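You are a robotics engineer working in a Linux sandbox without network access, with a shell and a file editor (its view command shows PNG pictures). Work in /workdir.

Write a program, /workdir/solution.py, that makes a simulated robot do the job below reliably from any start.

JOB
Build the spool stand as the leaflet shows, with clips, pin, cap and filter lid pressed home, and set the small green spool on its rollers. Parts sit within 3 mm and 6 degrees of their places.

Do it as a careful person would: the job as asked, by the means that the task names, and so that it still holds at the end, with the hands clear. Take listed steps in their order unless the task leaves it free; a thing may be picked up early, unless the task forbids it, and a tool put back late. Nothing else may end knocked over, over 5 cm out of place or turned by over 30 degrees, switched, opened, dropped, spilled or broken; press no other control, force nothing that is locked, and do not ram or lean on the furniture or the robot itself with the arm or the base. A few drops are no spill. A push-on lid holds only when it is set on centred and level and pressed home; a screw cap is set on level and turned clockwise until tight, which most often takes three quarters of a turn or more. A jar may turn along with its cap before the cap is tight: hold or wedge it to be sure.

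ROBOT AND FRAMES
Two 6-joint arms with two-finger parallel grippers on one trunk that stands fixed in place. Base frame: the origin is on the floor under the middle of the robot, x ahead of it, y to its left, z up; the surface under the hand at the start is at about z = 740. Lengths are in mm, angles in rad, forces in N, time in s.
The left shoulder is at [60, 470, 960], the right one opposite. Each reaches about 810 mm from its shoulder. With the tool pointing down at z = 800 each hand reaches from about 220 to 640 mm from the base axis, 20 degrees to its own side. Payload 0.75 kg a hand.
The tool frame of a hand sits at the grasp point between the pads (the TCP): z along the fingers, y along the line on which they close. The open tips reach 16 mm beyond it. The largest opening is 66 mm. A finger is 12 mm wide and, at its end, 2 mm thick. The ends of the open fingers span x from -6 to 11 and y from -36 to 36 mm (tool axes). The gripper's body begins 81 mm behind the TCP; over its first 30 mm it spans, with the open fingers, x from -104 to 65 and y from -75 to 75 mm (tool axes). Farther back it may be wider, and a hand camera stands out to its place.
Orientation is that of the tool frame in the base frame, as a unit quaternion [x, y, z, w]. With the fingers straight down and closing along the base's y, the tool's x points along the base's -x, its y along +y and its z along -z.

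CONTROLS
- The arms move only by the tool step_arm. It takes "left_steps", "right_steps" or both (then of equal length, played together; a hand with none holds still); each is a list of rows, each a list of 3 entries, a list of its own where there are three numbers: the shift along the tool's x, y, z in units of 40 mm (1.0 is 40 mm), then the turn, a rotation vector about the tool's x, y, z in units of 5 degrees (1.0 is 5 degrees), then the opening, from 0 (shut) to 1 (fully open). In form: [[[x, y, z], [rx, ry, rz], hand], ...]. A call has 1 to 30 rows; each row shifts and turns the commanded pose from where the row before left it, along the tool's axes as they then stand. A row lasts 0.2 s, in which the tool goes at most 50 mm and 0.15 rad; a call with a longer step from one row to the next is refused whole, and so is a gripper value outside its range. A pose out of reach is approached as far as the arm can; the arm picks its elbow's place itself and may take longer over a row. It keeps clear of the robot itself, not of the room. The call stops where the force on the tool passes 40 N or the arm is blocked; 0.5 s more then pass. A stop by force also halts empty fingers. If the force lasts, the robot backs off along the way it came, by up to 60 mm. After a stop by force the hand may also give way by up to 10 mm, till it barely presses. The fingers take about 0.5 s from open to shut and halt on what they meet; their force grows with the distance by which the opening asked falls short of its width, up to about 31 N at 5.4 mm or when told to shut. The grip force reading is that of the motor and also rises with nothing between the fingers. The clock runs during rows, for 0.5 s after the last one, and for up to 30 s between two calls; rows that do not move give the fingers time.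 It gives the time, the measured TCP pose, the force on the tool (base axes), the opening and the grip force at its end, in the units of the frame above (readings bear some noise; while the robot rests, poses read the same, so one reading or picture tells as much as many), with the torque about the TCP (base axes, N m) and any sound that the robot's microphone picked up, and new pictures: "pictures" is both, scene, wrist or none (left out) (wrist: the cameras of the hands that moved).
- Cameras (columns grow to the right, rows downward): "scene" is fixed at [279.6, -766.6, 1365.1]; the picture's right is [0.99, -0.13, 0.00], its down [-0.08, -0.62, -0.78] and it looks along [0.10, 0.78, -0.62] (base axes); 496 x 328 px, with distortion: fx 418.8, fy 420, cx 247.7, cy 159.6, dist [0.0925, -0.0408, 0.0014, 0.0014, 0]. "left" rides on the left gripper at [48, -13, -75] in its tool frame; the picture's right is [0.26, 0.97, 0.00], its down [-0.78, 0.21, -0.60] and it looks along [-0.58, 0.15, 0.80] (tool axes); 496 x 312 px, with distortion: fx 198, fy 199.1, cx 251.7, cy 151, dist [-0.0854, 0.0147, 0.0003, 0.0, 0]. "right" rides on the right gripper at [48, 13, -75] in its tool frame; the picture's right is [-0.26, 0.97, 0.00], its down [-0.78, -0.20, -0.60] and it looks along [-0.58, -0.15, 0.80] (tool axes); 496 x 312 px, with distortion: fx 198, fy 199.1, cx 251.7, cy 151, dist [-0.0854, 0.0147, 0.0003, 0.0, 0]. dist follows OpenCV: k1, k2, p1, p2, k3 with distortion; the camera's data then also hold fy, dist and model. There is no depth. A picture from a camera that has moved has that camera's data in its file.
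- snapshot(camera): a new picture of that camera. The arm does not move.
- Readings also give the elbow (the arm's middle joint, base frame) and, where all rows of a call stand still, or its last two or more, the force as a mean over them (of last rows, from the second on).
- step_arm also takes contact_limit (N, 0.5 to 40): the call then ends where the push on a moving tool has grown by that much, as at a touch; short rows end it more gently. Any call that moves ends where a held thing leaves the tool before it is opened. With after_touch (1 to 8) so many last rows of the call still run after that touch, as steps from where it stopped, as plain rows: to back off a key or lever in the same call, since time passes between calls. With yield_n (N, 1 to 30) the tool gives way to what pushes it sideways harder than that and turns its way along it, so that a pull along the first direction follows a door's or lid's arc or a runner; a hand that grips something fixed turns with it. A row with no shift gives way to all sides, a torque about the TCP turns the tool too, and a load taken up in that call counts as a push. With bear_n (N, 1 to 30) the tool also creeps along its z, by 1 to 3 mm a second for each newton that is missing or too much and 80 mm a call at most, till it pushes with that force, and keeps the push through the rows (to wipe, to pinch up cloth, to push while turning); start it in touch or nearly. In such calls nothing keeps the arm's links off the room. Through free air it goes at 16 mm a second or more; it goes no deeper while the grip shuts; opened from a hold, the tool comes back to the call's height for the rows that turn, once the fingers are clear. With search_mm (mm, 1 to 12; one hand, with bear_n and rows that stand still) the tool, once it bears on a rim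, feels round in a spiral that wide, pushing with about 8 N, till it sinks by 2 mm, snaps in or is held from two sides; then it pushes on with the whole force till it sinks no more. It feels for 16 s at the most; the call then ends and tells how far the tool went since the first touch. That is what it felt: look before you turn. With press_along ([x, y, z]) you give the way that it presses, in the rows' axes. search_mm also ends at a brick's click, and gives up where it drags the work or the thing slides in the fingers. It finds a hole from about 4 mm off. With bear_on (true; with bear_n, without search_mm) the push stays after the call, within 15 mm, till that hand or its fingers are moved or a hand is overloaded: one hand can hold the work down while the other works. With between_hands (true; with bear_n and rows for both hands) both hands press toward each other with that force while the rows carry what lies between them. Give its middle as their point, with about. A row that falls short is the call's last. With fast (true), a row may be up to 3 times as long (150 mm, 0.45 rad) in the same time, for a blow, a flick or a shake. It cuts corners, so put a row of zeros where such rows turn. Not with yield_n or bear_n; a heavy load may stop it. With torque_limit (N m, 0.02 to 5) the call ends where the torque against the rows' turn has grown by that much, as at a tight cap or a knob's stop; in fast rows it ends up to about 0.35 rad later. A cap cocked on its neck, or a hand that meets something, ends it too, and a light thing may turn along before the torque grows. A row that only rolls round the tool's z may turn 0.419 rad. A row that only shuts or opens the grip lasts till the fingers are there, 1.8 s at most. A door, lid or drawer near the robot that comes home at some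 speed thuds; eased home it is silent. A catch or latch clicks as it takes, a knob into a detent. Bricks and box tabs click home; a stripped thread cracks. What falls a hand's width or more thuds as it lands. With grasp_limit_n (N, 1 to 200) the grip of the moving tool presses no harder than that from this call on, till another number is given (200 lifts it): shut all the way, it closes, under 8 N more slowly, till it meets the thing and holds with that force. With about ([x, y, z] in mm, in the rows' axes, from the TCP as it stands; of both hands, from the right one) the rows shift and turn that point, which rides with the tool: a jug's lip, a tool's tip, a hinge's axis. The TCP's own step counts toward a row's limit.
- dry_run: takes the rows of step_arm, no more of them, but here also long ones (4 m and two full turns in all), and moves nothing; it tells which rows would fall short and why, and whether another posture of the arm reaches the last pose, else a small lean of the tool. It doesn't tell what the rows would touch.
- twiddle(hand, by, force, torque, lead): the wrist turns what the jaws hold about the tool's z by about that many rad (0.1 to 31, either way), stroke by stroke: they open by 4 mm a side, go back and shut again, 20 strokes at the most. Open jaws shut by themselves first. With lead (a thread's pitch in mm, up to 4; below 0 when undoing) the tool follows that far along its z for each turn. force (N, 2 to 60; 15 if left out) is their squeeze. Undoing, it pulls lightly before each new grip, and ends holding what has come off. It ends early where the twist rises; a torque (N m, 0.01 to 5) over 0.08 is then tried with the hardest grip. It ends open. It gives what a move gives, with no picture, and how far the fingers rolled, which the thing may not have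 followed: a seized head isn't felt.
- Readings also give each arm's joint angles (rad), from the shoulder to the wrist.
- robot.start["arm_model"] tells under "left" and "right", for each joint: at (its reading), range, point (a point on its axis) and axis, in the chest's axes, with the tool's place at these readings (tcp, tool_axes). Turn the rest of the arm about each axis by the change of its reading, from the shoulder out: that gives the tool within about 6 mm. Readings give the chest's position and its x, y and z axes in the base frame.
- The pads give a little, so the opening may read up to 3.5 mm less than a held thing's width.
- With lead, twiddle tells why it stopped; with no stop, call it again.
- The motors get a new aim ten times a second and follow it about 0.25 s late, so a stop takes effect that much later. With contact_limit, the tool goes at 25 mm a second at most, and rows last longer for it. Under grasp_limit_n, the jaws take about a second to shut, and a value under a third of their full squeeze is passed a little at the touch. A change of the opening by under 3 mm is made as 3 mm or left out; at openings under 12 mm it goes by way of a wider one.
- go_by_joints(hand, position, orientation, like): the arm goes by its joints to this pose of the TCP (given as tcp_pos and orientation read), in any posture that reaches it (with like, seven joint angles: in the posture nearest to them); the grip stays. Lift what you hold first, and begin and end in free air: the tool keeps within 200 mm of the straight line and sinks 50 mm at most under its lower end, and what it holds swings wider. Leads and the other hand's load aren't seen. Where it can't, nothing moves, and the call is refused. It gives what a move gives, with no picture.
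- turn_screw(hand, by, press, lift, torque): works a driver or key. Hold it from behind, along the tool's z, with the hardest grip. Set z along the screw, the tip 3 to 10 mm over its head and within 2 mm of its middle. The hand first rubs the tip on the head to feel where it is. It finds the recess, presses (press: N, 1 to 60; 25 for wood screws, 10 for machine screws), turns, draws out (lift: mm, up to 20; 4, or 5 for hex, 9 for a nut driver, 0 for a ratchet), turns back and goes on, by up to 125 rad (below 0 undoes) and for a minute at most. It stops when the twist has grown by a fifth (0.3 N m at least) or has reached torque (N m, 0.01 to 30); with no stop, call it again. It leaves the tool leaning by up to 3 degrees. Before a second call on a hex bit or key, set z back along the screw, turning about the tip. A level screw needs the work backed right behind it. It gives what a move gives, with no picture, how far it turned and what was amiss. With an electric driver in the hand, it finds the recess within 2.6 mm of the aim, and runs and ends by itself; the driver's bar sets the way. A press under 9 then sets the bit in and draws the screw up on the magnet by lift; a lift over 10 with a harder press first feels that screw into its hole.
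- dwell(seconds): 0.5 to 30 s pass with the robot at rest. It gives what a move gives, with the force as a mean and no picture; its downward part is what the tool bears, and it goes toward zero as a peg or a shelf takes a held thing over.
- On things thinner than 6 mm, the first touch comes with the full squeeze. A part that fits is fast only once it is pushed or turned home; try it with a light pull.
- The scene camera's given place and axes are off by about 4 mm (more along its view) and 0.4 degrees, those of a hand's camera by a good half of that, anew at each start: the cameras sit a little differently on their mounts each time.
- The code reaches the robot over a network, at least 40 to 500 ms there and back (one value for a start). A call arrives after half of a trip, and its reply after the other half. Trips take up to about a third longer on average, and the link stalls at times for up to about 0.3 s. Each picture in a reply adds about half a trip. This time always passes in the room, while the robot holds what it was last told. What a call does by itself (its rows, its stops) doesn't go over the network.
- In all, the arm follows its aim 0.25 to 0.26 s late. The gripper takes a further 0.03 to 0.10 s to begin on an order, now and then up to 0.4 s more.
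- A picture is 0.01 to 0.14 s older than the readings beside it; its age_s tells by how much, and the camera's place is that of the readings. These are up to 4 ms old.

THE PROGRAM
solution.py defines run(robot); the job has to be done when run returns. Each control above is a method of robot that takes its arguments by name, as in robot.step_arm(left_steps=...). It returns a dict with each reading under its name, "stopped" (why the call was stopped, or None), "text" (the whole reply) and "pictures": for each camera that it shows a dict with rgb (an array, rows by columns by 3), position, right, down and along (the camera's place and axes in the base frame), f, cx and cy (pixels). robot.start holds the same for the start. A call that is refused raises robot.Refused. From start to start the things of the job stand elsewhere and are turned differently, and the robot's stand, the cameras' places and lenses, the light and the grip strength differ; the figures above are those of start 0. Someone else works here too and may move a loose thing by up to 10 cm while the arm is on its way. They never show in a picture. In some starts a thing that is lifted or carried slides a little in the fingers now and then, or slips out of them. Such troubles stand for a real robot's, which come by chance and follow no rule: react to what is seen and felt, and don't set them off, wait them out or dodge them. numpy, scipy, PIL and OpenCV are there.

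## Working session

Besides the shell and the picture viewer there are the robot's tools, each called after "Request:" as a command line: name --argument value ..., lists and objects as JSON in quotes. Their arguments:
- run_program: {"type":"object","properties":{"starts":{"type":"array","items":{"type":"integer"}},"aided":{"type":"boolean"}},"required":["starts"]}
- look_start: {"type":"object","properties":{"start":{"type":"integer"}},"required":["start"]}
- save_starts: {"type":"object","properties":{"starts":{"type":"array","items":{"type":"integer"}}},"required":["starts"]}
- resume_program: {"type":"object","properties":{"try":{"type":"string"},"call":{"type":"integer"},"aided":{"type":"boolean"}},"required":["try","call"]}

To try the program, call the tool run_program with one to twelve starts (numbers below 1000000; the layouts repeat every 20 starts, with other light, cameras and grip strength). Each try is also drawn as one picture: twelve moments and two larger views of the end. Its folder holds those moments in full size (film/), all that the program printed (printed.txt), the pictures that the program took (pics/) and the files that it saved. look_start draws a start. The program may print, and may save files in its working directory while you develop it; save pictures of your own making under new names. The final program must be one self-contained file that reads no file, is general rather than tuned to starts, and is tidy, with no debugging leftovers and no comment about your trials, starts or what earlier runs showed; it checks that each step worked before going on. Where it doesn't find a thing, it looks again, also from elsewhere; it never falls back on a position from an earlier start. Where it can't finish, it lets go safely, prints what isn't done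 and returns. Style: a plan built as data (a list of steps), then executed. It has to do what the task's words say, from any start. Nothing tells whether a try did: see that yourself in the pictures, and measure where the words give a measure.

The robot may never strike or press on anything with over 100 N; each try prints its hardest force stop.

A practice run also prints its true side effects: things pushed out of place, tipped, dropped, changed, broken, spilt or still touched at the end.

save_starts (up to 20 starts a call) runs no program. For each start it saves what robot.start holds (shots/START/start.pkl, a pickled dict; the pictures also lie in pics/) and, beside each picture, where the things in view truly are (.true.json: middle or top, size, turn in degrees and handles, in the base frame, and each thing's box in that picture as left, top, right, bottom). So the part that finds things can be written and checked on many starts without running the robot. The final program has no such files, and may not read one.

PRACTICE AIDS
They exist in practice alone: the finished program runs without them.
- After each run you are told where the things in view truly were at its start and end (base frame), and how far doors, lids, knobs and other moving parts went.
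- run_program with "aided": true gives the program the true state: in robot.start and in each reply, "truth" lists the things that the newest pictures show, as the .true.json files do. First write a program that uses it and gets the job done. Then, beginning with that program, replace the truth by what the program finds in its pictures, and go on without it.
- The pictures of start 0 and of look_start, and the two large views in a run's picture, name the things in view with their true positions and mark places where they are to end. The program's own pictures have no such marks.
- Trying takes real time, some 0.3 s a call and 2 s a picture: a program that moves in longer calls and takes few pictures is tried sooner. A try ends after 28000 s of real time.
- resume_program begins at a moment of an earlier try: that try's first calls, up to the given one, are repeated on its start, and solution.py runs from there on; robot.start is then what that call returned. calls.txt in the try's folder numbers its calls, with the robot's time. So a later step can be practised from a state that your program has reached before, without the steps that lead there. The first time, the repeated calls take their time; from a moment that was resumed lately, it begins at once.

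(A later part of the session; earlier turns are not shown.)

```bash
cd /workdir; cat src/f_arm.py src/g_belief.py src/h_hand.py
```

```text
# ---------------------------------------------------------------- arm kinematics

UPPER_ARM, ELBOW_BEND, FOREARM, HAND_LENGTH = 305.93, 0.1958, 300.0, 199.8
JOINT_RANGES = np.array([[-3.05, 3.05], [-1.81, 1.22], [0.04, 3.1], [-3.05, 3.05], [0.25, 2.19], [-3.05, 3.05]])
JOINT_SPARE = np.array([0.05, 0.04, 0.5, 0.1, 0.08, 0.15])


def shoulder(side):
    return np.array([60.0, 470.0 if side == "left" else -470.0, 960.0])


def links(side, q):
    """The frames that the six joints turn, and the tool's pose."""
    T, frames = pose(shoulder(side)), []
    for axis, angle, length in zip((Z, Y, Y, Z, Y, Z), q + (0, ELBOW_BEND, -ELBOW_BEND, 0, 0, 0),
                                   (0, UPPER_ARM, FOREARM, 0, 0, HAND_LENGTH)):
        T = T @ spin(axis, angle)
        frames.append((T[:3, 3], T[:3, :3] @ axis))
        T = T @ shift(z=length)
    return frames, T


def tool_pose(side, q):
    return links(side, q)[1]


def joint_twists(side, q):
    """Shift of the origin and turn, in the base frame, for each joint's turn (one per column)."""
    return np.array([np.r_[np.cross(point, axis), axis] for point, axis in links(side, q)[0]]).T


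def joints_for(side, T):
    """Joint angles for a tool pose, with the elbow up; too far a pose gives a straight arm."""
    wrist = T[:3, 3] - T[:3, 2] * HAND_LENGTH - shoulder(side)
    far = min(np.linalg.norm(wrist), UPPER_ARM + FOREARM - 0.01)
    swing, dip = np.arctan2(wrist[1], wrist[0]), np.arctan2(np.hypot(*wrist[:2]), wrist[2])
    upper, fore = (np.arccos(np.clip((a * a + far * far - b * b) / (2 * a * far), -1, 1))
                   for a, b in ((UPPER_ARM, FOREARM), (FOREARM, UPPER_ARM)))
    M = (spin(Z, swing) @ spin(Y, dip + fore))[:3, :3].T @ T[:3, :3]
    return np.array([swing, dip - upper - ELBOW_BEND, upper + fore + ELBOW_BEND, np.arctan2(M[1, 2], M[0, 2]),
                     np.arccos(np.clip(M[2, 2], -1, 1)), np.arctan2(M[2, 1], -M[2, 0])])


def within_reach(side, T, spare=JOINT_SPARE):
    """Whether the arm takes this pose with something to spare at each joint."""
    q = joints_for(side, T)
    return bool(((q > JOINT_RANGES[:, 0] + spare) & (q < JOINT_RANGES[:, 1] - spare)).all())


def downward(yaw, lean=0.0):
    """The tool pointing down with its camera looking along yaw, its tips leaning that way."""
    return spin(Z, yaw) @ spin(Y, np.pi - lean)


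# ---------------------------------------------------------------- estimates


def spread(shift_mm, turn_degrees):
    """Standard deviations of a pose."""
    return np.r_[np.broadcast_to(shift_mm, 3), np.broadcast_to(turn_degrees, 3) * DEG]


class Belief:
    """One joint Gaussian over the errors of all estimates, six numbers each."""

    def __init__(self):
        self.members, self.cov = [], np.zeros((0, 0))

    def slot(self, member):
        start = 6 * self.members.index(member)
        return slice(start, start + 6)

    def reset(self, member, sigma):
        """Forgets what was known of a member, or takes it in."""
        if member not in self.members:
            self.members.append(member)
            self.cov = np.pad(self.cov, (0, 6))
        self.fade(member, 0.0)
        self.doubt(member, sigma)

    def fade(self, member, kept):
        self.cov[self.slot(member)] *= kept
        self.cov[:, self.slot(member)] *= kept

    def doubt(self, member, sigma):
        """Adds uncertainty, given as standard deviations or as rows of independent shifts and turns."""
        rows = np.diag(sigma) if np.ndim(sigma) == 1 else sigma
        self.cov[self.slot(member), self.slot(member)] += rows.T @ rows

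    def drop(self, member):
        kept = np.delete(np.arange(len(self.cov)), self.slot(member))
        self.cov = self.cov[np.ix_(kept, kept)]
        self.members.remove(member)

    def hand_over(self, body, carrier):
        """From now on the body moves with another carrier."""
        twists, T = self.twists(body), body.pose
        body.carrier, body.value = carrier, T if carrier is None else inverse(carrier.pose) @ T
        change = np.eye(len(self.cov))
        change[self.slot(body)] = np.linalg.solve(body.twists()[0][1], twists - self.twists(carrier))
        self.cov = change @ self.cov @ change.T

    def correct(self, step):
        for member, part in zip(self.members, step.reshape(-1, 6)):
            member.correct(part)

    def save(self):
        return list(self.members), self.cov.copy(), [member.value for member in self.members]

    def restore(self, saved):
        self.members, self.cov = list(saved[0]), saved[1].copy()
        for member, value in zip(self.members, saved[2]):
            member.value = value

    def twists(self, thing):
        """The twist of a body or hand in the base frame by each of the estimated numbers."""
        twists = np.zeros((6, len(self.cov)))
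        while thing is not None:
            for member, part in thing.twists():
                if member in self.members:
                    twists[:, self.slot(member)] += part
            thing = thing.carrier
        return twists

    def slopes(self, camera, body):
        """The twist of a body in a camera's frame by each of the estimated numbers."""
        return adjoint(inverse(camera.pose)) @ (self.twists(body) - self.twists(camera))


def adjoint(T):
    """Takes twists (shift of the origin, turn) out of the frame that T places."""
    return np.block([[T[:3, :3], skew(T[:3, 3]) @ T[:3, :3]], [np.zeros((3, 3)), T[:3, :3]]])


@dataclass(eq=False)
class Angles:
    """What has to be added to an arm's joint readings."""
    value: np.ndarray

    def correct(self, step):
        self.value = self.value + step


@dataclass(eq=False)
class Body:
    """A thing with its pose in the frame of what carries it: a hand, another body, or None for the room."""
    kind: object
    value: np.ndarray
    carrier: object = None
    sightings: int = 0

    @property
    def pose(self):
        return self.value if self.carrier is None else self.carrier.pose @ self.value

    @property
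    def position(self):
        return self.pose[:3, 3]

    @property
    def shape(self):
        return SHAPES[self.kind]

    def correct(self, step):
        self.value = nudge(self.value, step)

    def twists(self):
        return [(self, adjoint(self.pose @ pose(turn=self.value[:3, :3].T)))]


# ---------------------------------------------------------------- hands

FULL_OPENING = 66.0
OFFSET_SIGMA = np.array([0.8, 0.8, 0.8, 2.5, 2.5, 3.0]) * DEG
SLACK_SIGMA = np.array([0.6, 0.8, 0.8, 2.5, 2.5, 2.5]) * 1e-3
DRAG = np.array([[0, -16, -4, 0, -2, -2], [4, 12.5, 6.5, 0, 0, 3]]).T * 1e-3
STIFFNESS = np.array([70, 280, 280, 33, 110, 15]) * 1e3
DRAG_NOISE = np.array([1.0, 2.0, 3.0, 3.0, 4.0, 3.0]) * 1e-3


class Hand:
    """One arm: its readings, its estimated true pose, and moves that allow for the joints' friction."""
    carrier = None

    def __init__(self, robot, side, belief):
        self.robot, self.side, self.belief = robot, side, belief
        self.offsets, self.slack = Angles(np.zeros(6)), Angles(np.zeros(6))
        belief.reset(self.offsets, OFFSET_SIGMA)
        belief.reset(self.slack, SLACK_SIGMA)
        self.joints, self.mount, self.cast_colour = None, None, None
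        self.snapped = self.lost = False
        self.take(robot.start)
        self.command, self.grip, self.adrift = self.reading, FULL_OPENING, True
        self.drag, self.drag_cov = DRAG.copy(), np.tile(np.diag([4e-3, 1e-3]) ** 2, (6, 1, 1))
        self.mount = inverse(self.reading) @ self.view.reported
        self.cast_colour = self.view.cast_colour
        self.camera = Body(None, self.mount, self)
        belief.reset(self.camera, spread(3.0, 0.35))
        self.fingers = [Body((name, side), np.eye(4), self) for name in ("tip", "blade") for side in (1, -1)]

    @property
    def pose(self):
        return tool_pose(self.side, self.joints + self.offsets.value + self.slack.value)

    @property
    def position(self):
        return self.pose[:3, 3]

    def twists(self):
        twists = joint_twists(self.side, self.joints + self.offsets.value)
        return [(self.offsets, twists), (self.slack, twists)]

    def take(self, reply):
        """Takes in the readings and the picture of a reply."""
        self.reply, self.view = reply, None
        self.snapped |= "snap" in reply.get("text", "").partition("heard:")[2].partition("\n")[0]
        self.lost |= "left the tool" in reply.get("text", "")
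        self.opening, self.squeeze = reply[self.side + "_opening"], reply[self.side + "_finger_force"]
        self.force = np.array(reply.get(self.side + "_mean force", reply[self.side + "_contact_force"]))
        turn = Rotation.from_quat(reply[self.side + "_orientation"]).as_matrix()
        if self.side in (reply.get("pictures") or {}):
            self.view = View(reply["pictures"][self.side], self.cast_colour)
            if self.mount is not None:
                turn = (self.view.reported @ inverse(self.mount))[:3, :3]
        self.reading = pose(reply[self.side + "_tcp_pos"], turn)
        before, self.joints = self.joints, joints_for(self.side, self.reading)
        if before is not None:
            kept = np.exp(-np.linalg.norm(self.joints - before) / 0.25)
            self.slack.value = self.slack.value * kept
            self.belief.fade(self.slack, kept)
            self.belief.doubt(self.slack, SLACK_SIGMA * np.sqrt(1 - kept ** 2))
        return reply

    def aim(self, goal):
        """The joint readings at which the tool truly has this pose."""
        return joints_for(self.side, goal) - self.offsets.value - self.slack.value

    def send(self, commands, look=False, **options):
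        """Plays commanded poses as rows, one pose each."""
        for first in range(0, len(commands), 30):
            rows, played = [], [self.command] + commands[first:first + 30]
            for last, command in zip(played, played[1:]):
                step = inverse(last) @ command
                rows.append([list(step[:3, 3] / 40), list(rotvec(step) / DEG / 5), self.grip / FULL_OPENING])
            pictures = {"pictures": "wrist"} if look and first + 30 >= len(commands) else {}
            reply = self.take(self.robot.step_arm(**{self.side + "_steps": rows}, **pictures, **options))
            self.command = played[-1]
            if reply["stopped"] or "out of reach" in reply["text"]:
                self.command = min((nudge(a, gap(a, b) * t) for a, b in zip(played, played[1:])
                                    for t in np.linspace(0, 1, 21)),
                                   key=lambda T: np.linalg.norm(T[:3, 3] - self.reading[:3, 3]))
                if "measured one" in reply["text"]:
                    self.command = self.resting_command()
                self.drag_cov[:, 0, 0] += 5e-3 ** 2
                self.adrift = True
                return False
        return True

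    def resting_command(self):
        """The command under which the arm, on its way down, would come to rest where it is."""
        return tool_pose(self.side, self.joints + self.drag @ (1, 0) + self.drag[:, 1] * (0, 0.7, 0.7, 0, 0, 0))

    def path(self, start, goal, speed):
        """Poses that take the wrist straight to a goal, rolling the way round that it allows."""
        a, b = joints_for(self.side, start), joints_for(self.side, goal)
        roll = (b[0] - a[0]) - (b[5] - a[5]) - (b[3] * np.cos(b[4]) - a[3] * np.cos(a[4]))
        roll += wrap(heading(goal) - heading(start) - roll)
        start, goal = start @ shift(z=-HAND_LENGTH), goal @ shift(z=-HAND_LENGTH)
        step = gap(start, pose(goal[:3, 3], (spin(Z, -roll) @ goal)[:3, :3]))
        count = int(max(np.linalg.norm(step[:3]), 300 * np.hypot(roll, np.linalg.norm(step[3:]))) / (0.2 * speed)) + 1
        return [nudge(nudge(start, step * t), np.r_[0, 0, 0, 0, 0, roll * t]) @ shift(z=HAND_LENGTH)
                for t in np.arange(1, count + 1) / count]

    def go(self, *goals, speed=150.0, look=False, free=True, push=0.0, **options):
        """Moves through true tool poses, leading each joint by as much as its friction holds it back."""
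        start, joints, commands, way = self.pose, self.joints, [], np.zeros(6)
        give = np.r_[-Z, np.cross(self.position, -Z)] @ joint_twists(self.side, joints) * push / STIFFNESS
        for goal in goals:
            for T in self.path(start, goal, speed):
                aim = self.aim(T)
                way, joints = np.clip(0.5 * way + (aim - joints) / 1e-3, -1, 1), aim
                way[0] /= 1 + min(4, ((aim[0] - self.joints[0]) / 0.03) ** 2)
                commands += self.bridge(commands[-1] if commands else self.command,
                                        tool_pose(self.side, aim + give + self.drag[:, 0] + way * self.drag[:, 1]))
            start = goal
        before = self.joints
        arrived = self.send(commands + commands[-1:], look, **options)
        if arrived and free and not push:
            self.learn_drag(way, np.abs(self.joints - before).max())
        return arrived

    @staticmethod
    def bridge(last, command):
        """The command, in as many rows as its distance from the last one asks for."""
        step = gap(last, command)
        count = int(max(np.linalg.norm(step[:3]) / 48, np.linalg.norm(step[3:]) / 0.145)) + 1
        return [nudge(last, step * (k + 1) / count) for k in range(count)]

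    def learn_drag(self, way, travel):
        """Updates each joint's sag and friction from how far it came to rest behind its command."""
        behind = joints_for(self.side, self.command) - self.joints
        for drag, cov, lag, sign, noise in zip(self.drag, self.drag_cov, behind, way, DRAG_NOISE):
            cov += np.diag([(0.015 * travel) ** 2 + (0.6 * noise) ** 2, (0.001 * travel) ** 2])
            slope = np.array([1.0, sign])
            gain = cov @ slope / (slope @ cov @ slope + noise ** 2)
            drag += gain * (lag - slope @ drag)
            cov -= np.outer(gain, slope @ cov)

    def settle(self, goal, within, tries=4, look=False):
        """Goes to a pose and corrects until the readings put the tool near enough to it."""
        for _ in range(tries):
            self.go(goal, speed=80.0)
            if (np.abs(gap(self.pose, goal)[:3]) < within).all():
                break
        if look:
            self.snapshot()

    def feel_round(self, width):
        """Bears lightly straight down and spirals till what the hand holds sinks in."""
        self.send([self.command] * 2, bear_n=3, search_mm=width, press_along=list(-self.pose[2, :3]))
        self.command, self.adrift = self.resting_command(), True

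    def resync(self):
        """In free air: makes the robot's commanded pose a known one again."""
        if not self.adrift:
            return
        with suppress(self.robot.Refused):
            self.take(self.robot.go_by_joints(hand=self.side, position=list(self.command[:3, 3]),
                                              orientation=list(Rotation.from_matrix(self.command[:3, :3]).as_quat())))
            self.adrift = False

    def snapshot(self):
        self.send([self.command], look=True)

    def set_grip(self, opening, look=False, **options):
        self.grip = float(np.clip(opening, 0, FULL_OPENING))
        if not opening:
            self.snapped = self.lost = False
        self.send([self.command] * 3, look, **options)
```

```bash
cd /workdir; cat src/i_sight.py src/j_ground.py src/k_plan.py
```

```text
# ---------------------------------------------------------------- seeing

RESTING = spread((25, 25, 0.3), (0.2, 0.2, 10))
SHOVED = spread((25, 25, 0), (0, 0, 10))
PINCH = np.array([5.4, 0.0, 7.0])
SLIPS = [(0.6, 0)] + [(1, way * swing) for swing in (10, 20, 32, 45) for way in (1, -1)] + [(3, 0), (10, 0)]
LEANS = [np.array([np.cos(a), np.sin(a), 0]) * lean * DEG for lean in (10, 20) for a in np.arange(10) * 36 * DEG]
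LEAST_AGREEMENT = {"base": 0.8, "holder": 0.6, "pin": 0.6}
LEAST_MERIT = {"holder": 0.3}
FARTHEST_MOVE = 160.0
WORK_ZONE = np.array([[230, -620], [680, 680]])


class Sight:
    """Finds things in the hands' pictures, and refines their poses together with the arms' calibration."""

    def __init__(self, belief):
        self.belief = belief
        self.worth = 0  # dev

    @property
    def bodies(self):
        return [member for member in self.belief.members if isinstance(member, Body) and member.kind]

    def of_kind(self, kind):
        return [body for body in self.bodies if body.kind == kind]

    def placed(self, hand, first):
        """All shapes in the camera's frame, that of the given body first."""
        to_camera = inverse(hand.camera.pose)
        others = [body for body in self.bodies + hand.fingers if body is not first]
        return [(body.shape, to_camera @ body.pose) for body in [first] + others]

    @staticmethod
    def mask_fingers(hand, parts=(FINGER_ROOT,)):
        hand.view.hidden[:] = 0
        for finger in hand.fingers:
            finger.value = shift(y=finger.kind[1] * hand.opening / 2)
        for tip in hand.fingers[:2]:
            for points in parts:
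                corners = carry(inverse(hand.camera.value) @ tip.value, points * (1, tip.kind[1], 1))
                hand.view.hide(corners[ConvexHull(points).simplices], 2)

    def mask_whole_fingers(self, hand):
        self.mask_fingers(hand, (FINGER_ROOT, np.vstack([FINGER_TIP, FINGER_WAIST])))

    def solve(self, hand, sightings, rounds, scale):
        """Gauss-Newton steps on what the picture shows; returns the information about all estimates."""
        for _ in range(rounds):
            matrix, pull = self.prior.copy(), -self.prior @ self.moved
            for body, edges in sightings:
                miss, slopes = edges.misses(hand.view, inverse(hand.camera.pose) @ body.pose)
                weight = edges.strength / (1 + (miss / scale) ** 2) / max(0.6, scale) ** 2
                slopes = np.c_[slopes, edges.outward]
                H, g = slopes.T @ (slopes * weight[:, None]), slopes.T @ (weight * miss)
                bloom = H[:6, 6] / (H[6, 6] + 0.35 ** -2)
                A = self.belief.slopes(hand.camera, body)
                matrix += A.T @ (H[:6, :6] - np.outer(bloom, H[6, :6])) @ A
                pull += A.T @ (g[:6] - bloom * g[6])
            step = np.linalg.solve(matrix, pull)
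            self.belief.correct(step)
            self.moved += step
        return matrix

    def fit(self, hand, patches, reach):
        """Pulls bodies onto their patches and then onto their edges; returns how well the worst one agrees."""
        self.prior, self.moved = np.linalg.inv(self.belief.cov), np.zeros(len(self.belief.cov))
        sightings = [(body, Edges(np.tile(patch.point, (2, 1)), np.eye(2), np.zeros(2), strength=np.full(2, 8.0),
                                  found=np.tile(patch.pixel, (2, 1)))) for body, patch in patches.items() if patch]
        matrix = self.solve(hand, sightings, 3, 6.0)
        for reach in [*np.geomspace(reach, 2, 1 + round(1.5 * np.log2(reach / 2))), 2]:
            sightings = []
            for body in patches:
                placed = self.placed(hand, body)
                sightings.append((body, visible_edges(hand.view, placed, 0)))
                if len(sightings[-1][1].points) < 8:
                    return 0.0
                sightings[-1][1].search(hand.view, placed[0][1], reach)
            matrix = self.solve(hand, sightings, 3, 0.22 * reach)
        cov = np.linalg.inv(matrix)
        self.belief.cov, self.sightings = (cov + cov.T) / 2, sightings
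        self.surprise = self.moved @ self.prior @ self.moved
        if self.surprise > 45:
            return 0.0
        return min(edges.agreement(hand.view, inverse(hand.camera.pose) @ body.pose) for body, edges in sightings)

    def blur(self, hand, body):
        """How uncertain the place of a body in the picture is, in pixels."""
        middle = carry(inverse(hand.camera.pose) @ body.pose, body.shape.middle)
        slopes = np.c_[np.eye(3), -skew(middle)] @ self.belief.slopes(hand.camera, body)
        across = (np.eye(3) - np.outer(unit(middle), unit(middle))) @ slopes
        return np.sqrt(np.trace(across @ self.belief.cov @ across.T)) * hand.view.focal[0] / max(middle[2], 30)

    def calibrate_camera(self, hand):
        """Places the camera on the hand by the tips of the empty fingers; tells whether they showed clearly."""
        self.mask_fingers(hand)
        saved = self.belief.save()
        patches = {tip: match_patch(hand.view, self.placed(hand, tip), 0, 16) for tip in hand.fingers[:2]}
        if all(patches.values()) and self.fit(hand, patches, 5) > 0.75:
            return True
        self.belief.restore(saved)
        return False

    def track(self, hand, body, drift=None, recalibrate=False):
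        """Refines a body by the newest picture; tells whether it was seen.

        Where that explains the picture better, the body may have drifted, or the arm's calibration be wrong.
        """
        doubts = [{}] + [{body: drift}] * (drift is not None)
        doubts += [{hand.offsets: OFFSET_SIGMA, **{b: SHOVED / 3 for b in self.bodies if b.carrier is None}}] * recalibrate
        return self.best_fit(hand, body, [(body.value, doubt) for doubt in doubts])

    def track_load(self, hand, body):
        """Tracks a held part, which may have slid or swung between the pads."""
        guesses = [(body.value, {})]
        for slide, swing in SLIPS:
            T = shift(*PINCH) @ spin(Y, swing * DEG) @ shift(*-PINCH) @ body.value
            swung = np.r_[np.cross(Y, T[:3, 3] - PINCH), Y] * 5 * DEG
            guesses.append((T, {body: np.vstack([np.diag(spread((slide, 0.1, slide), 0.3)), swung])}))
        return self.best_fit(hand, body, guesses)

    def track_seated(self, hand, body, seat, height):
        """Tracks a part that has been left at about this height over its seat, where it may also stand higher or lean."""
        def standing(height, lean=0 * Z):
            return nudge(seat, np.r_[height * Z, lean]), {body: spread((0.4, 0.4, 2), (2.5, 2.5, 1.5))}

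        upright = [standing(height), standing(height + 5), (body.value, {body: spread(3, 5)})]
        return self.best_fit(hand, body, upright) or self.best_fit(hand, body, [standing(10, lean) for lean in LEANS])

    def best_fit(self, hand, body, guesses):
        """Fits a body from each guess (pose and doubts) in turn; a later one has to agree clearly better."""
        self.worth = 0  # dev
        if hand.view is None:
            return False
        self.mask_fingers(hand)
        saved = best = self.belief.save()
        needed, expected = LEAST_AGREEMENT.get(body.kind, 0.5), self.edge_count(hand, body)
        for body.value, doubts in guesses:
            for member, sigma in doubts.items():
                self.belief.doubt(member, sigma)
            agreement = self.follow(hand, body) * min(1.0, 1.2 * self.edge_count(hand, body) / expected)
            if agreement > needed:
                best, needed = self.belief.save(), agreement + 0.08
                self.worth = agreement  # dev
                if hand.offsets in doubts: log('recalibrated %.2f' % agreement)  # dev
            self.belief.restore(saved)
            if needed > 0.95:
                break
        self.belief.restore(best)
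        body.sightings += best is not saved
        return best is not saved

    def edge_count(self, hand, body):
        return 1 + len(visible_edges(hand.view, self.placed(hand, body), 0).points)

    def follow(self, hand, body):
        """Fits a body from where it is believed to be; the base's edges count even where shade hides its colour."""
        blur = self.blur(hand, body)
        patch = match_patch(hand.view, self.placed(hand, body), 0, min(3 * blur + 4, 60))
        if patch.overlap > 0.3 and patch.area > 25:
            return self.fit(hand, {body: patch if blur > 2.5 else None}, np.clip(2 * blur + 2, 3, patch.reach))
        return self.fit(hand, {body: None}, min(2 * blur + 3, 10)) if body.kind == "base" and patch else 0.0

    def missing(self, hand, body):
        """Whether the picture plainly shows that a body is not where it is believed to be."""
        if hand.view is None:
            return False
        self.mask_whole_fingers(hand)
        patch = match_patch(hand.view, self.placed(hand, body), 0, min(3 * self.blur(hand, body) + 4, 30))
        return patch.area > 60 and patch.share > 0.6 and patch.overlap < 0.25

    def crowded(self, body):
        """Whether a body stands where another one is."""
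        return any(np.linalg.norm((other.position - body.position)[:2]) < (28 if body.kind == "holder" else 14)
                   for other in self.bodies if other is not body and other.carrier is not body)

    def blobs(self, hand, kind):
        """Middle, area and some rays of each blob in the picture that has this kind's colour; steel shows by shade."""
        self.mask_whole_fingers(hand)
        colour = SHAPES[kind].colour.replace("steel", "black")
        mask = np.uint8((hand.view.labels == COLOUR[colour]) & (hand.view.hidden == 0))
        _, blobs, stats, middles = cv2.connectedComponentsWithStats(
            cv2.morphologyEx(mask, cv2.MORPH_OPEN, np.ones((2 if colour == "black" else 3,) * 2)))
        for blob in 1 + np.argsort(-stats[1:, 4])[:30]:
            area = stats[blob, 4]
            yield middles[blob], area, hand.view.rays(np.argwhere(blobs == blob)[::1 + area // 100, ::-1])

    def discover(self, hand, kinds):
        """Takes in the things of these kinds, all of one colour, that show in the picture and are not known yet."""
        for pixel, area, rays in self.blobs(hand, kinds[0]):
            to_camera = inverse(hand.camera.pose)
            if np.mean(cast([(body.shape, to_camera @ body.pose) for body in self.bodies], rays)[2] >= 0) < 0.3:
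                self.locate(hand, [Body(kind, np.eye(4)) for kind in kinds], pixel, area)

    def relocate(self, hand, body):
        """Seeks a body all over the picture; tells whether it was found."""
        return any(self.locate(hand, [body], pixel, area) for pixel, area, _ in self.blobs(hand, body.kind))

    def locate(self, hand, bodies, pixel, area):
        """Places whichever of the bodies best explains a blob; tells whether any of them does."""
        saved = best = self.belief.save()
        most, before = LEAST_MERIT.get(bodies[0].kind, 0.5), bodies[0].position
        for body in bodies:
            for body.value, patch in self.guesses(hand, body, pixel, area):
                self.belief.reset(body, RESTING)
                agreement = self.fit(hand, {body: patch}, patch.reach)
                patch = match_patch(hand.view, self.placed(hand, body), 0, 1)
                if (agreement > LEAST_AGREEMENT.get(body.kind, 0.5) and agreement * patch.overlap > most
                        and patch.share > 0.5 and not self.crowded(body)
                        and not (body.sightings and np.linalg.norm(body.position - before) > FARTHEST_MOVE)):
                    most, best = agreement * patch.overlap, self.belief.save()
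                    found = body.kind, body.position, '%.2f %.2f' % (agreement, patch.overlap)  # dev
                self.belief.restore(saved)
        self.belief.restore(best)
        if best is not saved: log('found', *found)  # dev
        return best is not saved

    def guesses(self, hand, body, pixel, area):
        """The likeliest poses in which a body, standing as it should, could make a blob of colour."""
        kind, shape, view, camera = body.kind, body.shape, hand.view, hand.camera.pose
        height = REST_HEIGHT.get(kind, TRAY_Z)
        ray = camera[:3, :3] @ view.rays(pixel)
        distance = (height + shape.solids[0].at[2, 3] - camera[2, 3]) / min(ray[2], -1e-3)
        x, y, _ = camera[:3, 3] + ray * distance
        radius = shape.radius * view.focal[0] / distance
        in_zone = (WORK_ZONE[0] < (x, y)).all() and ((x, y) < WORK_ZONE[1]).all()
        if not (in_zone and 0.03 < area / radius ** 2 < 8 and distance < (600 if kind == "base" else 380)):
            return []
        if kind == "holder":
            ring = pixel + 1.1 * radius * np.array([[np.cos(a), np.sin(a)] for a in np.arange(40) * 9 * DEG])
            disc = view.read(view.labels, pixel + np.linspace(0, 1.1, 12)[:, None, None] * (ring - pixel))
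            if (np.mean(view.shows(ring) & (view.read(view.labels, ring) == COLOUR["grey"])) < 0.7
                    or np.mean(disc > COLOUR["wood"]) > 0.02):
                return []
        guesses = []
        for yaw in range(0, SYMMETRY.get(kind, 1), 30 if kind == "clip" else 15):
            body.value = flat(x, y, height, yaw * DEG)
            guesses.append((body.value, match_patch(view, self.placed(hand, body), 0, 4 + 0.5 * radius)))
        guesses.sort(key=lambda guess: -guess[1].overlap)
        return [guess for guess in guesses[:4 if kind == "base" else 2] if guess[1].overlap > 0.3]


# ---------------------------------------------------------------- room on the table

CELL, MAP_CORNER, MAP_SIZE = 4.0, np.array([140.0, -340.0]), (150, 190)
BASE_RIM = np.array([[x, y] for x in np.linspace(-114, 114, 13) for y in both(50)]
                    + [[x, y] for x in both(122.5) for y in np.linspace(-42, 42, 5)])


def spots(places, points):
    """Where points of the base come to lie for each of its places (x, y, yaw)."""
    turned = np.exp(1j * places[..., 2:]) * (points[:, 0] + 1j * points[:, 1])
    return places[..., None, :2] + np.stack([turned.real, turned.imag], -1)


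class Ground:
    """A map of the bare table, over which the base can slide."""

    def __init__(self):
        self.shots, self.room = [], None

    def add(self, hand, base):
        self.shots.append((hand, hand.joints, hand.view, hand.view.hidden.copy(), base and base.pose))

    def draw(self):
        """Works out, for each cell, how far it is to anything that is not bare table."""
        cells = np.c_[np.indices(MAP_SIZE).reshape(2, -1).T * CELL + MAP_CORNER, np.full(np.prod(MAP_SIZE), TABLE_Z)]
        bare = np.zeros(len(cells), bool)
        for hand, joints, view, hidden, base in self.shots:
            seen = carry(inverse(tool_pose(hand.side, joints + hand.offsets.value) @ hand.camera.value), cells)
            pixels = view.project(seen)
            near = (seen[:, 2] > 20) & (np.linalg.norm(seen, axis=1) < 480)
            bare |= near & view.shows(pixels) & (view.read(view.labels * (1 - hidden), pixels) == COLOUR["wood"])
            if base is not None:
                bare |= (np.abs(carry(inverse(base), cells)[:, :2]) < (126, 54)).all(1)
        self.room = CELL * (ndimage.distance_transform_edt(ndimage.binary_closing(bare.reshape(MAP_SIZE), iterations=2))
                            - 0.5)

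    def room_at(self, points):
        return ndimage.map_coordinates(self.room, np.moveaxis((points - MAP_CORNER) / CELL, -1, 0), order=1)

    def route(self, start, drawback):
        """Places (x, y, yaw) along which the base slides to where the drawback is least."""
        strides, counts = np.array([8, 8, 5 * DEG]), np.array([26, 26, 56])
        places = start + strides * (np.moveaxis(np.indices(2 * counts + 1), 0, -1) - counts)
        middle = self.room_at(places[..., :2]) > 40
        room = np.full(middle.shape, -1.0)
        room[middle] = self.room_at(spots(places[middle], BASE_RIM)).min(-1)
        away = np.abs((places - start) / strides).max(-1)
        open_ = room > np.where(away < 4, min(room[tuple(counts)] - 1, 4), 4)
        toll = 1 + np.clip(16 - room, 0, None) ** 2 / 20 + np.clip(places[..., 0] - 380, 0, None) / 60
        index = np.arange(room.size).reshape(room.shape)
        ends = np.hstack([np.stack([np.delete(index, k, axis).ravel() for k in (0, -1)]) for axis in range(3)])
        ends = ends[:, open_.ravel()[ends].all(0)]
        cost, before = dijkstra(sparse.csr_matrix((toll.ravel()[ends].mean(0), ends), (room.size,) * 2), False,
                                index[tuple(counts)], return_predecessors=True)
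        places, reached = places.reshape(-1, 3), np.flatnonzero(np.isfinite(cost))
        tight = np.clip(12 - room.ravel()[reached], 0, None)
        nodes = [reached[(drawback(places[reached]) + 0.6 * tight + 0.02 * cost[reached]).argmin()]]
        while before[nodes[-1]] >= 0:
            nodes.append(before[nodes[-1]])
        return ndimage.uniform_filter1d(np.pad(places[nodes[::-1]], ((1, 1), (0, 0)), "edge"), 3, 0, mode="nearest")


# ---------------------------------------------------------------- the plan

TIPS = np.array([5.4, 0.0, 15.3])


def hold(point, yaw, lean=0.0):
    """The tool's pose with the middle of its finger tips at a point."""
    return shift(*point) @ downward(yaw, lean) @ shift(*-TIPS)


@dataclass
class Grip:
    """A way to hold a part: its width there, how high the finger tips stay, and the tool's yaws in degrees."""
    width: float
    tips: float
    yaws: tuple = range(0, 360, 20)
    shifts: tuple = (0,)
    price: float = 0.0

    @property
    def opening(self):
        return min(self.width + 22, FULL_OPENING)

    def fills(self, hand):
        return not hand.lost and 0.65 * self.width - 1 < hand.opening < self.width + 2.5

    def holds(self):
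        """Poses of the tool in the part's frame, each with a price."""
        return [(hold((x, 0, self.tips), yaw * DEG, lean * DEG), self.price + 0.5 * abs(lean) + 0.3 * abs(x))
                for yaw in self.yaws for lean in range(-10, 41, 5) for x in self.shifts]


@dataclass
class Part:
    """A kind of part, the side on which it is laid out, and how it may be held and be rolled in its seat."""
    kind: str
    side: str
    grips: list
    rolls: tuple = (0,)
    stored_as: str = None

    @property
    def kinds(self):
        return self.kind, self.stored_as

    def seats(self, place):
        """The equivalent poses of the part in its place on the base, each with a price."""
        return [(flat(*place, yaw * DEG) @ spin(Y, roll * DEG), 0.4 * abs(roll))
                for yaw in range(0, 360, SYMMETRY.get(self.kind, 20)) for roll in self.rolls]


CHEEK = Part("cheek", "left", [Grip(7.6, 33, (0, 180), (0, -12, 12))])
ROLLER = Part("roller", "left", [Grip(22, -6, (90, 270))], rolls=range(-30, 31, 5))
CLIP = Part("clip", "right", [Grip(14, 13.5, (0, 180)), Grip(17.6, 15, (90, 270), price=12)])
POT = Part("pot", "right", [Grip(30, 20)])
WAD = Part("wad", "right", [Grip(22, 21)])
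LID = Part("lid", "right", [Grip(36, 5)])
PIN = Part("pin", "right", [Grip(8, 17)], stored_as="holder")
PULLEY = Part("pulley", "right", [Grip(32, 2.5)])
CAP = Part("cap", "right", [Grip(16, 4.5)])
SPOOL = Part("spool", "left", [Grip(45, 30, (0, 180))], rolls=range(-45, 46, 15))


@dataclass
class Step:
    """One part and its place on the base, with heights above that place.

    At its mouth it first meets its seat, and at fall it is let go. From tight on it has to be pressed: with up to
    press newtons while it is held, and then with up to tamp from above. With a slant (degrees), one corner goes first;
    with seek, the hand feels round that far for a narrow mouth.
    """
    name: str
    part: Part
    place: tuple
    mouth: float
    tight: float = 0.0
    press: float = 0.0
    tamp: float = 0.0
    fall: float = 0.0
    slant: float = 0.0
    seek: float = 0.0
    rides_on: str = None

    @property
    def end(self):
        return self.tight + self.fall


PLAN = [
    *[Step("cheek in its slot", CHEEK, (CRADLE_X, y, -14), 18.3, slant=5) for y in both(SLOT_Y)],
    *[Step("roller in its notches", ROLLER, (CRADLE_X + x, 0, 20.7), 31) for x in both(NOTCH_X)],
    *[Step("clip over an axle", CLIP, (CRADLE_X + x, y, 26), 12, tight=3, press=26, rides_on="cheek")
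      for x in both(NOTCH_X) for y in both(SLOT_Y)],
    Step("filter pot in its hole", POT, (POT_X, 0, -14), 14),
    Step("wad in the pot", WAD, (POT_X, 0, -10), 30, fall=12),
    Step("lid on the pot", LID, (POT_X, 0, 14), 6, tight=0.5, press=14, tamp=32, seek=3),
    Step("pin in its hole", PIN, (PIN_X, 0, -14), 14, tight=6.5, press=14, tamp=32, seek=3),
    Step("pulley on the pin", PULLEY, (PIN_X, 0, 0), 26),
    Step("cap on the pin", CAP, (PIN_X, 0, 15.5), 10, tight=5, press=14, tamp=32),
    Step("spool on the rollers", SPOOL, (CRADLE_X, 0, 92.2), 6),
]

# Where a hand looks: x and y (toward its own side), the camera's height, and its swing in degrees.
SURVEY = [(420, 0, 300, 0), (420, 0, 220, 40), (400, 0, 200, -35),
          (430, 300, 260, 0), (460, 300, 250, 40), (430, 300, 240, -40)]
SEARCH = [(x, y, 230, swing) for swing in (15, -35) for x in (340, 490) for y in (0, 150, 300, 450)]
```

```bash
cd /workdir; cat src/l_shop.py
```

```text
# ---------------------------------------------------------------- the workshop

FAMILIES = (("cheek",), ("roller",), ("spool",), ("clip",), ("pot", "lid"), ("wad", "cap"), ("pulley",), ("holder",))
CRUISE_Z = 950.0
COMFORT_REACH = 585.0
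NUDGED = spread((4, 4, 0), (0, 0, 4))
BASE_HOLDS = [((POT_X, 32.3 * side, -11), yaw, 50.0) for side in (1, -1) for yaw in (0, np.pi)] + [
    ((94.2, 0, -11), yaw, 66.0) for yaw in both(np.pi / 2)]


class Trouble(Exception):
    """Something went wrong that a fresh attempt may mend."""


def lattice(*extents):
    return np.stack(np.meshgrid(*[np.linspace(a, b, 2 + int((b - a) / 14)) for a, b in extents]), -1).reshape(-1, 3)


GRIPPER_BODY = np.vstack([lattice((-17, 17), (-75, 75), (-100, -81)), lattice((20, 65), (-24, 24), (-90, -68)),
                          lattice((-104, 25), (-28, 28), (-140, -103))])
FINGER_SKIN = np.vstack([FINGER_TIP + t * (FINGER_WAIST - FINGER_TIP) for t in np.linspace(0, 1, 9)] + [FINGER_ROOT])


def hand_points(opening):
    return np.vstack([GRIPPER_BODY] + [(FINGER_SKIN + (0, opening / 2, 0)) * (1, side, 1) for side in (1, -1)])


def raised(T, height):
    return shift(z=height) @ T


def lifted(side, T, height):
    """The pose at this height above another, drawn in toward the shoulder if it would be out of reach."""
    T = raised(T, max(0.0, height - T[2, 3]))
    wrist = T[:3, 3] - HAND_LENGTH * T[:3, 2] - shoulder(side)
    level = np.sqrt(max(594.0 ** 2 - wrist[2] ** 2, 0.0))
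    return shift(*(wrist[:2] * min(0.0, level / np.linalg.norm(wrist[:2]) - 1))) @ T


def bearing(side, point):
    away = point - shoulder(side)
    return np.arctan2(away[1], away[0])


def viewpoint(hand, target, height, swing):
    """A tool pose whose camera looks at a point from this height, swung aside from the shoulder's line of sight."""
    for lean in np.arange(-10, 41, 5) * DEG:
        camera = downward(bearing(hand.side, target) + swing, lean) @ hand.camera.value
        camera[:3, 3] = target + camera[:3, 2] * height / camera[2, 2]
        if within_reach(hand.side, camera @ inverse(hand.camera.value)):
            return camera @ inverse(hand.camera.value)
    return None


def lean_needed(side, places, point, yaws):
    """The least lean (degrees) that brings a point of the base within reach, leaning along one of these yaws."""
    away = spots(places, np.array([point]))[:, 0] - shoulder(side)[:2]
    far = np.linalg.norm(away, axis=1)
    along = far if yaws is None else np.max(
        [away[:, 0] * np.cos(places[:, 2] + yaw) + away[:, 1] * np.sin(places[:, 2] + yaw) for yaw in yaws], 0)
    room = COMFORT_REACH ** 2 - far ** 2 + along ** 2
    needed = np.where(room > 0, along - np.sqrt(np.abs(room)), HAND_LENGTH)
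    return np.arcsin(np.clip(needed / HAND_LENGTH, 0, 1)) / DEG


def awkwardness(places):
    along, square = (0, np.pi), np.arange(4) * np.pi / 2
    leans = np.array([lean_needed("left", places, (CRADLE_X, y), along) for y in both(SLOT_Y)]
                     + [lean_needed("left", places, (CRADLE_X + x, 0), None) for x in both(NOTCH_X)]
                     + [lean_needed("right", places, (CRADLE_X + x, y), square) for x in both(NOTCH_X) for y in both(SLOT_Y)]
                     + [lean_needed("right", places, (x, 0), None) for x in (POT_X, PIN_X)])
    return leans.max(0) + 0.4 * leans.mean(0)


class Shop:
    """The two hands and what they know of the table."""

    def __init__(self, robot):
        self.belief, self.ground = Belief(), Ground()
        self.sight = Sight(self.belief)
        self.hands = {side: Hand(robot, side, self.belief) for side in ("left", "right")}
        self.base, self.base_found = Body("base", flat(420, 0, DECK_Z)), False
        self.working, self.seats = None, {}
        for hand in self.hands.values():
            self.sight.calibrate_camera(hand)

    def use(self, side):
        """The hand of this side, once the other one is out of its way."""
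        if self.working != side:
            self.park(self.hands["left" if side == "right" else "right"])
            self.working = side
        return self.hands[side]

    def park(self, hand):
        self.travel(hand, shift(330, 0.8 * shoulder(hand.side)[1], 1000) @ downward(0), CRUISE_Z)

    def loose(self, *kinds):
        """The parts of these kinds that are not built in yet, those that were seen most often first."""
        bodies = [body for body in self.sight.bodies if body.kind in kinds and body not in self.seats]
        return sorted(bodies, key=lambda body: -body.sightings)

    def travel(self, hand, goal, height, look=False):
        """Goes up, across and down to a pose, at this height or as much higher as the things in the way need."""
        for height in height + np.arange(8) * 20:
            ways = [lifted(hand.side, hand.pose, height), lifted(hand.side, goal, height)]
            if min(self.clearance(hand, T, hand.grip) for T in hand.path(*ways, 130.0)) > 22:
                break
        if hand.adrift:
            hand.go(ways.pop(0), speed=200.0, free=False)
            hand.resync()
        return hand.go(*ways, goal, speed=200.0, look=look)

    def clearance(self, hand, T, opening, ignored=None):
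        """How near the hand and its load come to any known thing in this pose."""
        loads = [body for body in self.sight.bodies if body.carrier is hand and body is not ignored]
        points = carry(T, np.vstack([hand_points(opening)] + [
            carry(load.value, lattice(*zip(load.shape.low, load.shape.high))) for load in loads]))
        near = [body for body in self.sight.bodies if body not in loads + [ignored]
                and np.linalg.norm(body.position - T[:3, 3]) < 170 + body.shape.radius]
        return min([solid.distance(carry(inverse(body.pose), points)).min()
                    for body in near for solid in body.shape.solids if not solid.cut] + [50.0])

    def look_at(self, hand, target, height, swing):
        """Takes a picture of a point of the table; tells whether the hand could get there."""
        for height in height + np.arange(4) * 30:
            T = viewpoint(hand, np.array([*target, TRAY_Z]), height, swing * DEG)
            if T is not None and self.clearance(hand, T, hand.grip) > 25:
                return self.travel(hand, T, min(T[2, 3], CRUISE_Z), look=True)
        return False

    def take_stock(self, hand):
        """Brings what is known of the loose things up to date with the hand's picture."""
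        if self.base_found:
            self.sight.track(hand, self.base, SHOVED, recalibrate=True)
        else:
            self.base_found = self.sight.relocate(hand, self.base)
        for body in self.sight.bodies:
            if body.carrier is None and body is not self.base and np.linalg.norm(body.position - hand.position) < 330:
                if not self.sight.track(hand, body, NUDGED) and self.sight.missing(hand, body):
                    self.forget(body)
        for kinds in FAMILIES:
            self.sight.discover(hand, kinds)
        self.sight.mask_whole_fingers(hand)
        self.ground.add(hand, self.base if self.base_found else None)
        shot(self, hand, 'stock')  # dev

    def forget(self, body):
        log('forget', body.kind, body.position)  # dev
        self.belief.drop(body)
        self.seats.pop(body, None)

    def look_around(self, side, views, until=lambda: False):
        """Looks from one viewpoint after another, unless what is sought is known."""
        sign = 1 if side == "left" else -1
        for x, y, height, swing in views:
            if not until() and self.look_at(self.use(side), (x, sign * y), height, sign * swing):
                self.take_stock(self.hands[side])

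    def search(self, side, near, found):
        """Looks for something with this hand, around a place first, and then with the other hand."""
        for side in (side, "left" if side == "right" else "right"):
            x, y = near[0], near[1] * (1 if side == "left" else -1)
            views = sorted(SURVEY + SEARCH, key=lambda view: np.hypot(view[0] - x, view[1] - y))
            self.look_around(side, [(x, y, 220, swing) for swing in (0, 40, -40) if y > -120] + views, found)
        return found()

    def find_base(self, side):
        if not self.search(side, self.base.position, lambda: self.base_found):
            raise Trouble("the base is nowhere to be seen")

    def see_base(self, hand):
        """Tracks the base in the newest picture, or else from farther off; tells whether that picture served."""
        if self.sight.track(hand, self.base, SHOVED):
            return True
        log('base unseen %.2f' % self.sight.worth); shot(self, hand, 'nobase', True)  # dev
        here = hand.pose
        for aside in ((0, 75, 0), (0, -75, 0), (90, 0, 0), (-90, 0, 0)):
            T = lifted(hand.side, shift(*(here[:3, :3] @ aside)[:2]) @ here, here[2, 3] + 50)
            if within_reach(hand.side, T) and self.clearance(hand, T, hand.grip) > 25:
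                self.travel(hand, T, T[2, 3], look=True)
                if self.sight.track(hand, self.base, SHOVED, recalibrate=True) or self.sight.relocate(hand, self.base):
                    return False
        self.base_found = False
        self.find_base(hand.side)
        return False

    def place_of_base(self):
        return np.r_[self.base.position[:2], heading(self.base.pose)]

    def best_base_hold(self, route):
        """The hand and hold that take the base farthest along its route."""
        options = []
        for side in self.hands:
            for point, yaw, opening in BASE_HOLDS:
                outer = np.array([point[:2]]) + unit(np.array([point[0] - POT_X, point[1]])) * (opening / 2 + 4)
                room = self.ground.room_at(spots(route, outer))[:, 0]
                for lean in np.arange(-20, 31, 10) * DEG:
                    grip, count = hold(point, yaw, lean), 0
                    tools = [flat(x, y, DECK_Z, turn) @ grip for x, y, turn in route]
                    if not within_reach(side, raised(tools[0], 50)) or room[0] < 3:
                        continue
                    while (count < len(route) and within_reach(side, tools[count]) and room[count] > 1 and
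                           abs(joints_for(side, tools[count])[5] - joints_for(side, tools[max(count - 1, 0)])[5]) < 1):
                        count += 1
                    options.append((count - 0.1 * abs(lean) / DEG, count, side, grip, opening))
        return max(options, key=lambda option: option[0], default=(0, 0, None, None, 0))[1:]

    def position_base(self):
        """Slides the base over the bare table to where both hands reach all its seats with ease."""
        for slides in range(7):
            self.find_base("right")
            self.ground.draw()
            route = self.ground.route(self.place_of_base(), awkwardness)
            now, then = awkwardness(route[[0, -1]])
            count, side, grip, opening = self.best_base_hold(route)
            log('route', len(route), route[0] * (1, 1, 1 / DEG), route[-1] * (1, 1, 1 / DEG), '%.0f -> %.0f' % (now, then), count, side)  # dev
            if now < then + 4 + 2 * slides or count < 2:
                return
            hand = self.use(side)
            if self.grasp_base(hand, grip, opening):
                self.drag_base(hand, route[:count])
                hand.set_grip(opening)
                hand.go(raised(hand.pose, 60), look=True, free=False)
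                if self.see_base(hand):
                    self.take_stock(hand)

    def grasp_base(self, hand, grip, opening):
        """Grips the base between its pot hole and its rim, unless it has been moved meanwhile."""
        hand.grip, expected = opening, self.base.pose
        self.travel(hand, raised(expected @ grip, 50), 880.0, look=True)
        for _ in range(4):
            if not self.see_base(hand) or np.abs(gap(expected, self.base.pose) / NUDGED.clip(1e-2)).max() > 3:
                return False
            above = raised(self.base.pose @ grip, 22)
            if (np.abs(gap(hand.pose, above)[:3]) < (1.5, 1.5, 4)).all():
                break
            hand.settle(above, (1.5, 1.5, 4), look=True)
        hand.go(self.base.pose @ grip, speed=60, free=False)
        log('base down', fmt(gap(hand.pose, self.base.pose @ grip)))  # dev
        if gap(self.base.pose @ grip, hand.pose)[2] < 5:
            hand.set_grip(0)
            if hand.opening > 25:
                return True
            hand.set_grip(opening)
        hand.go(raised(hand.pose, 40), free=False)
        return False

    def drag_base(self, hand, route):
        self.belief.doubt(self.base, spread((1.5, 1.5, 0), (0, 0, 1)))
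        grip = inverse(self.base.pose) @ hand.pose
        tools = [flat(x, y, DECK_Z, turn) @ grip for x, y, turn in route]
        if hand.go(*tools, speed=60, free=False):
            hand.go(shift(*0.8 * gap(hand.pose, tools[-1])[:2]) @ tools[-1], speed=40, free=False)
        T = hand.pose @ inverse(grip)
        log('slid', fmt(gap(T, flat(*route[-1, :2], DECK_Z, route[-1, 2]))), hand.force, notes(hand))  # dev
        self.base.value = flat(T[0, 3], T[1, 3], DECK_Z, heading(T))
        self.belief.doubt(self.base, spread((6, 6, 0), (0, 0, 4)))
        hand.go(hand.pose, free=False)
```

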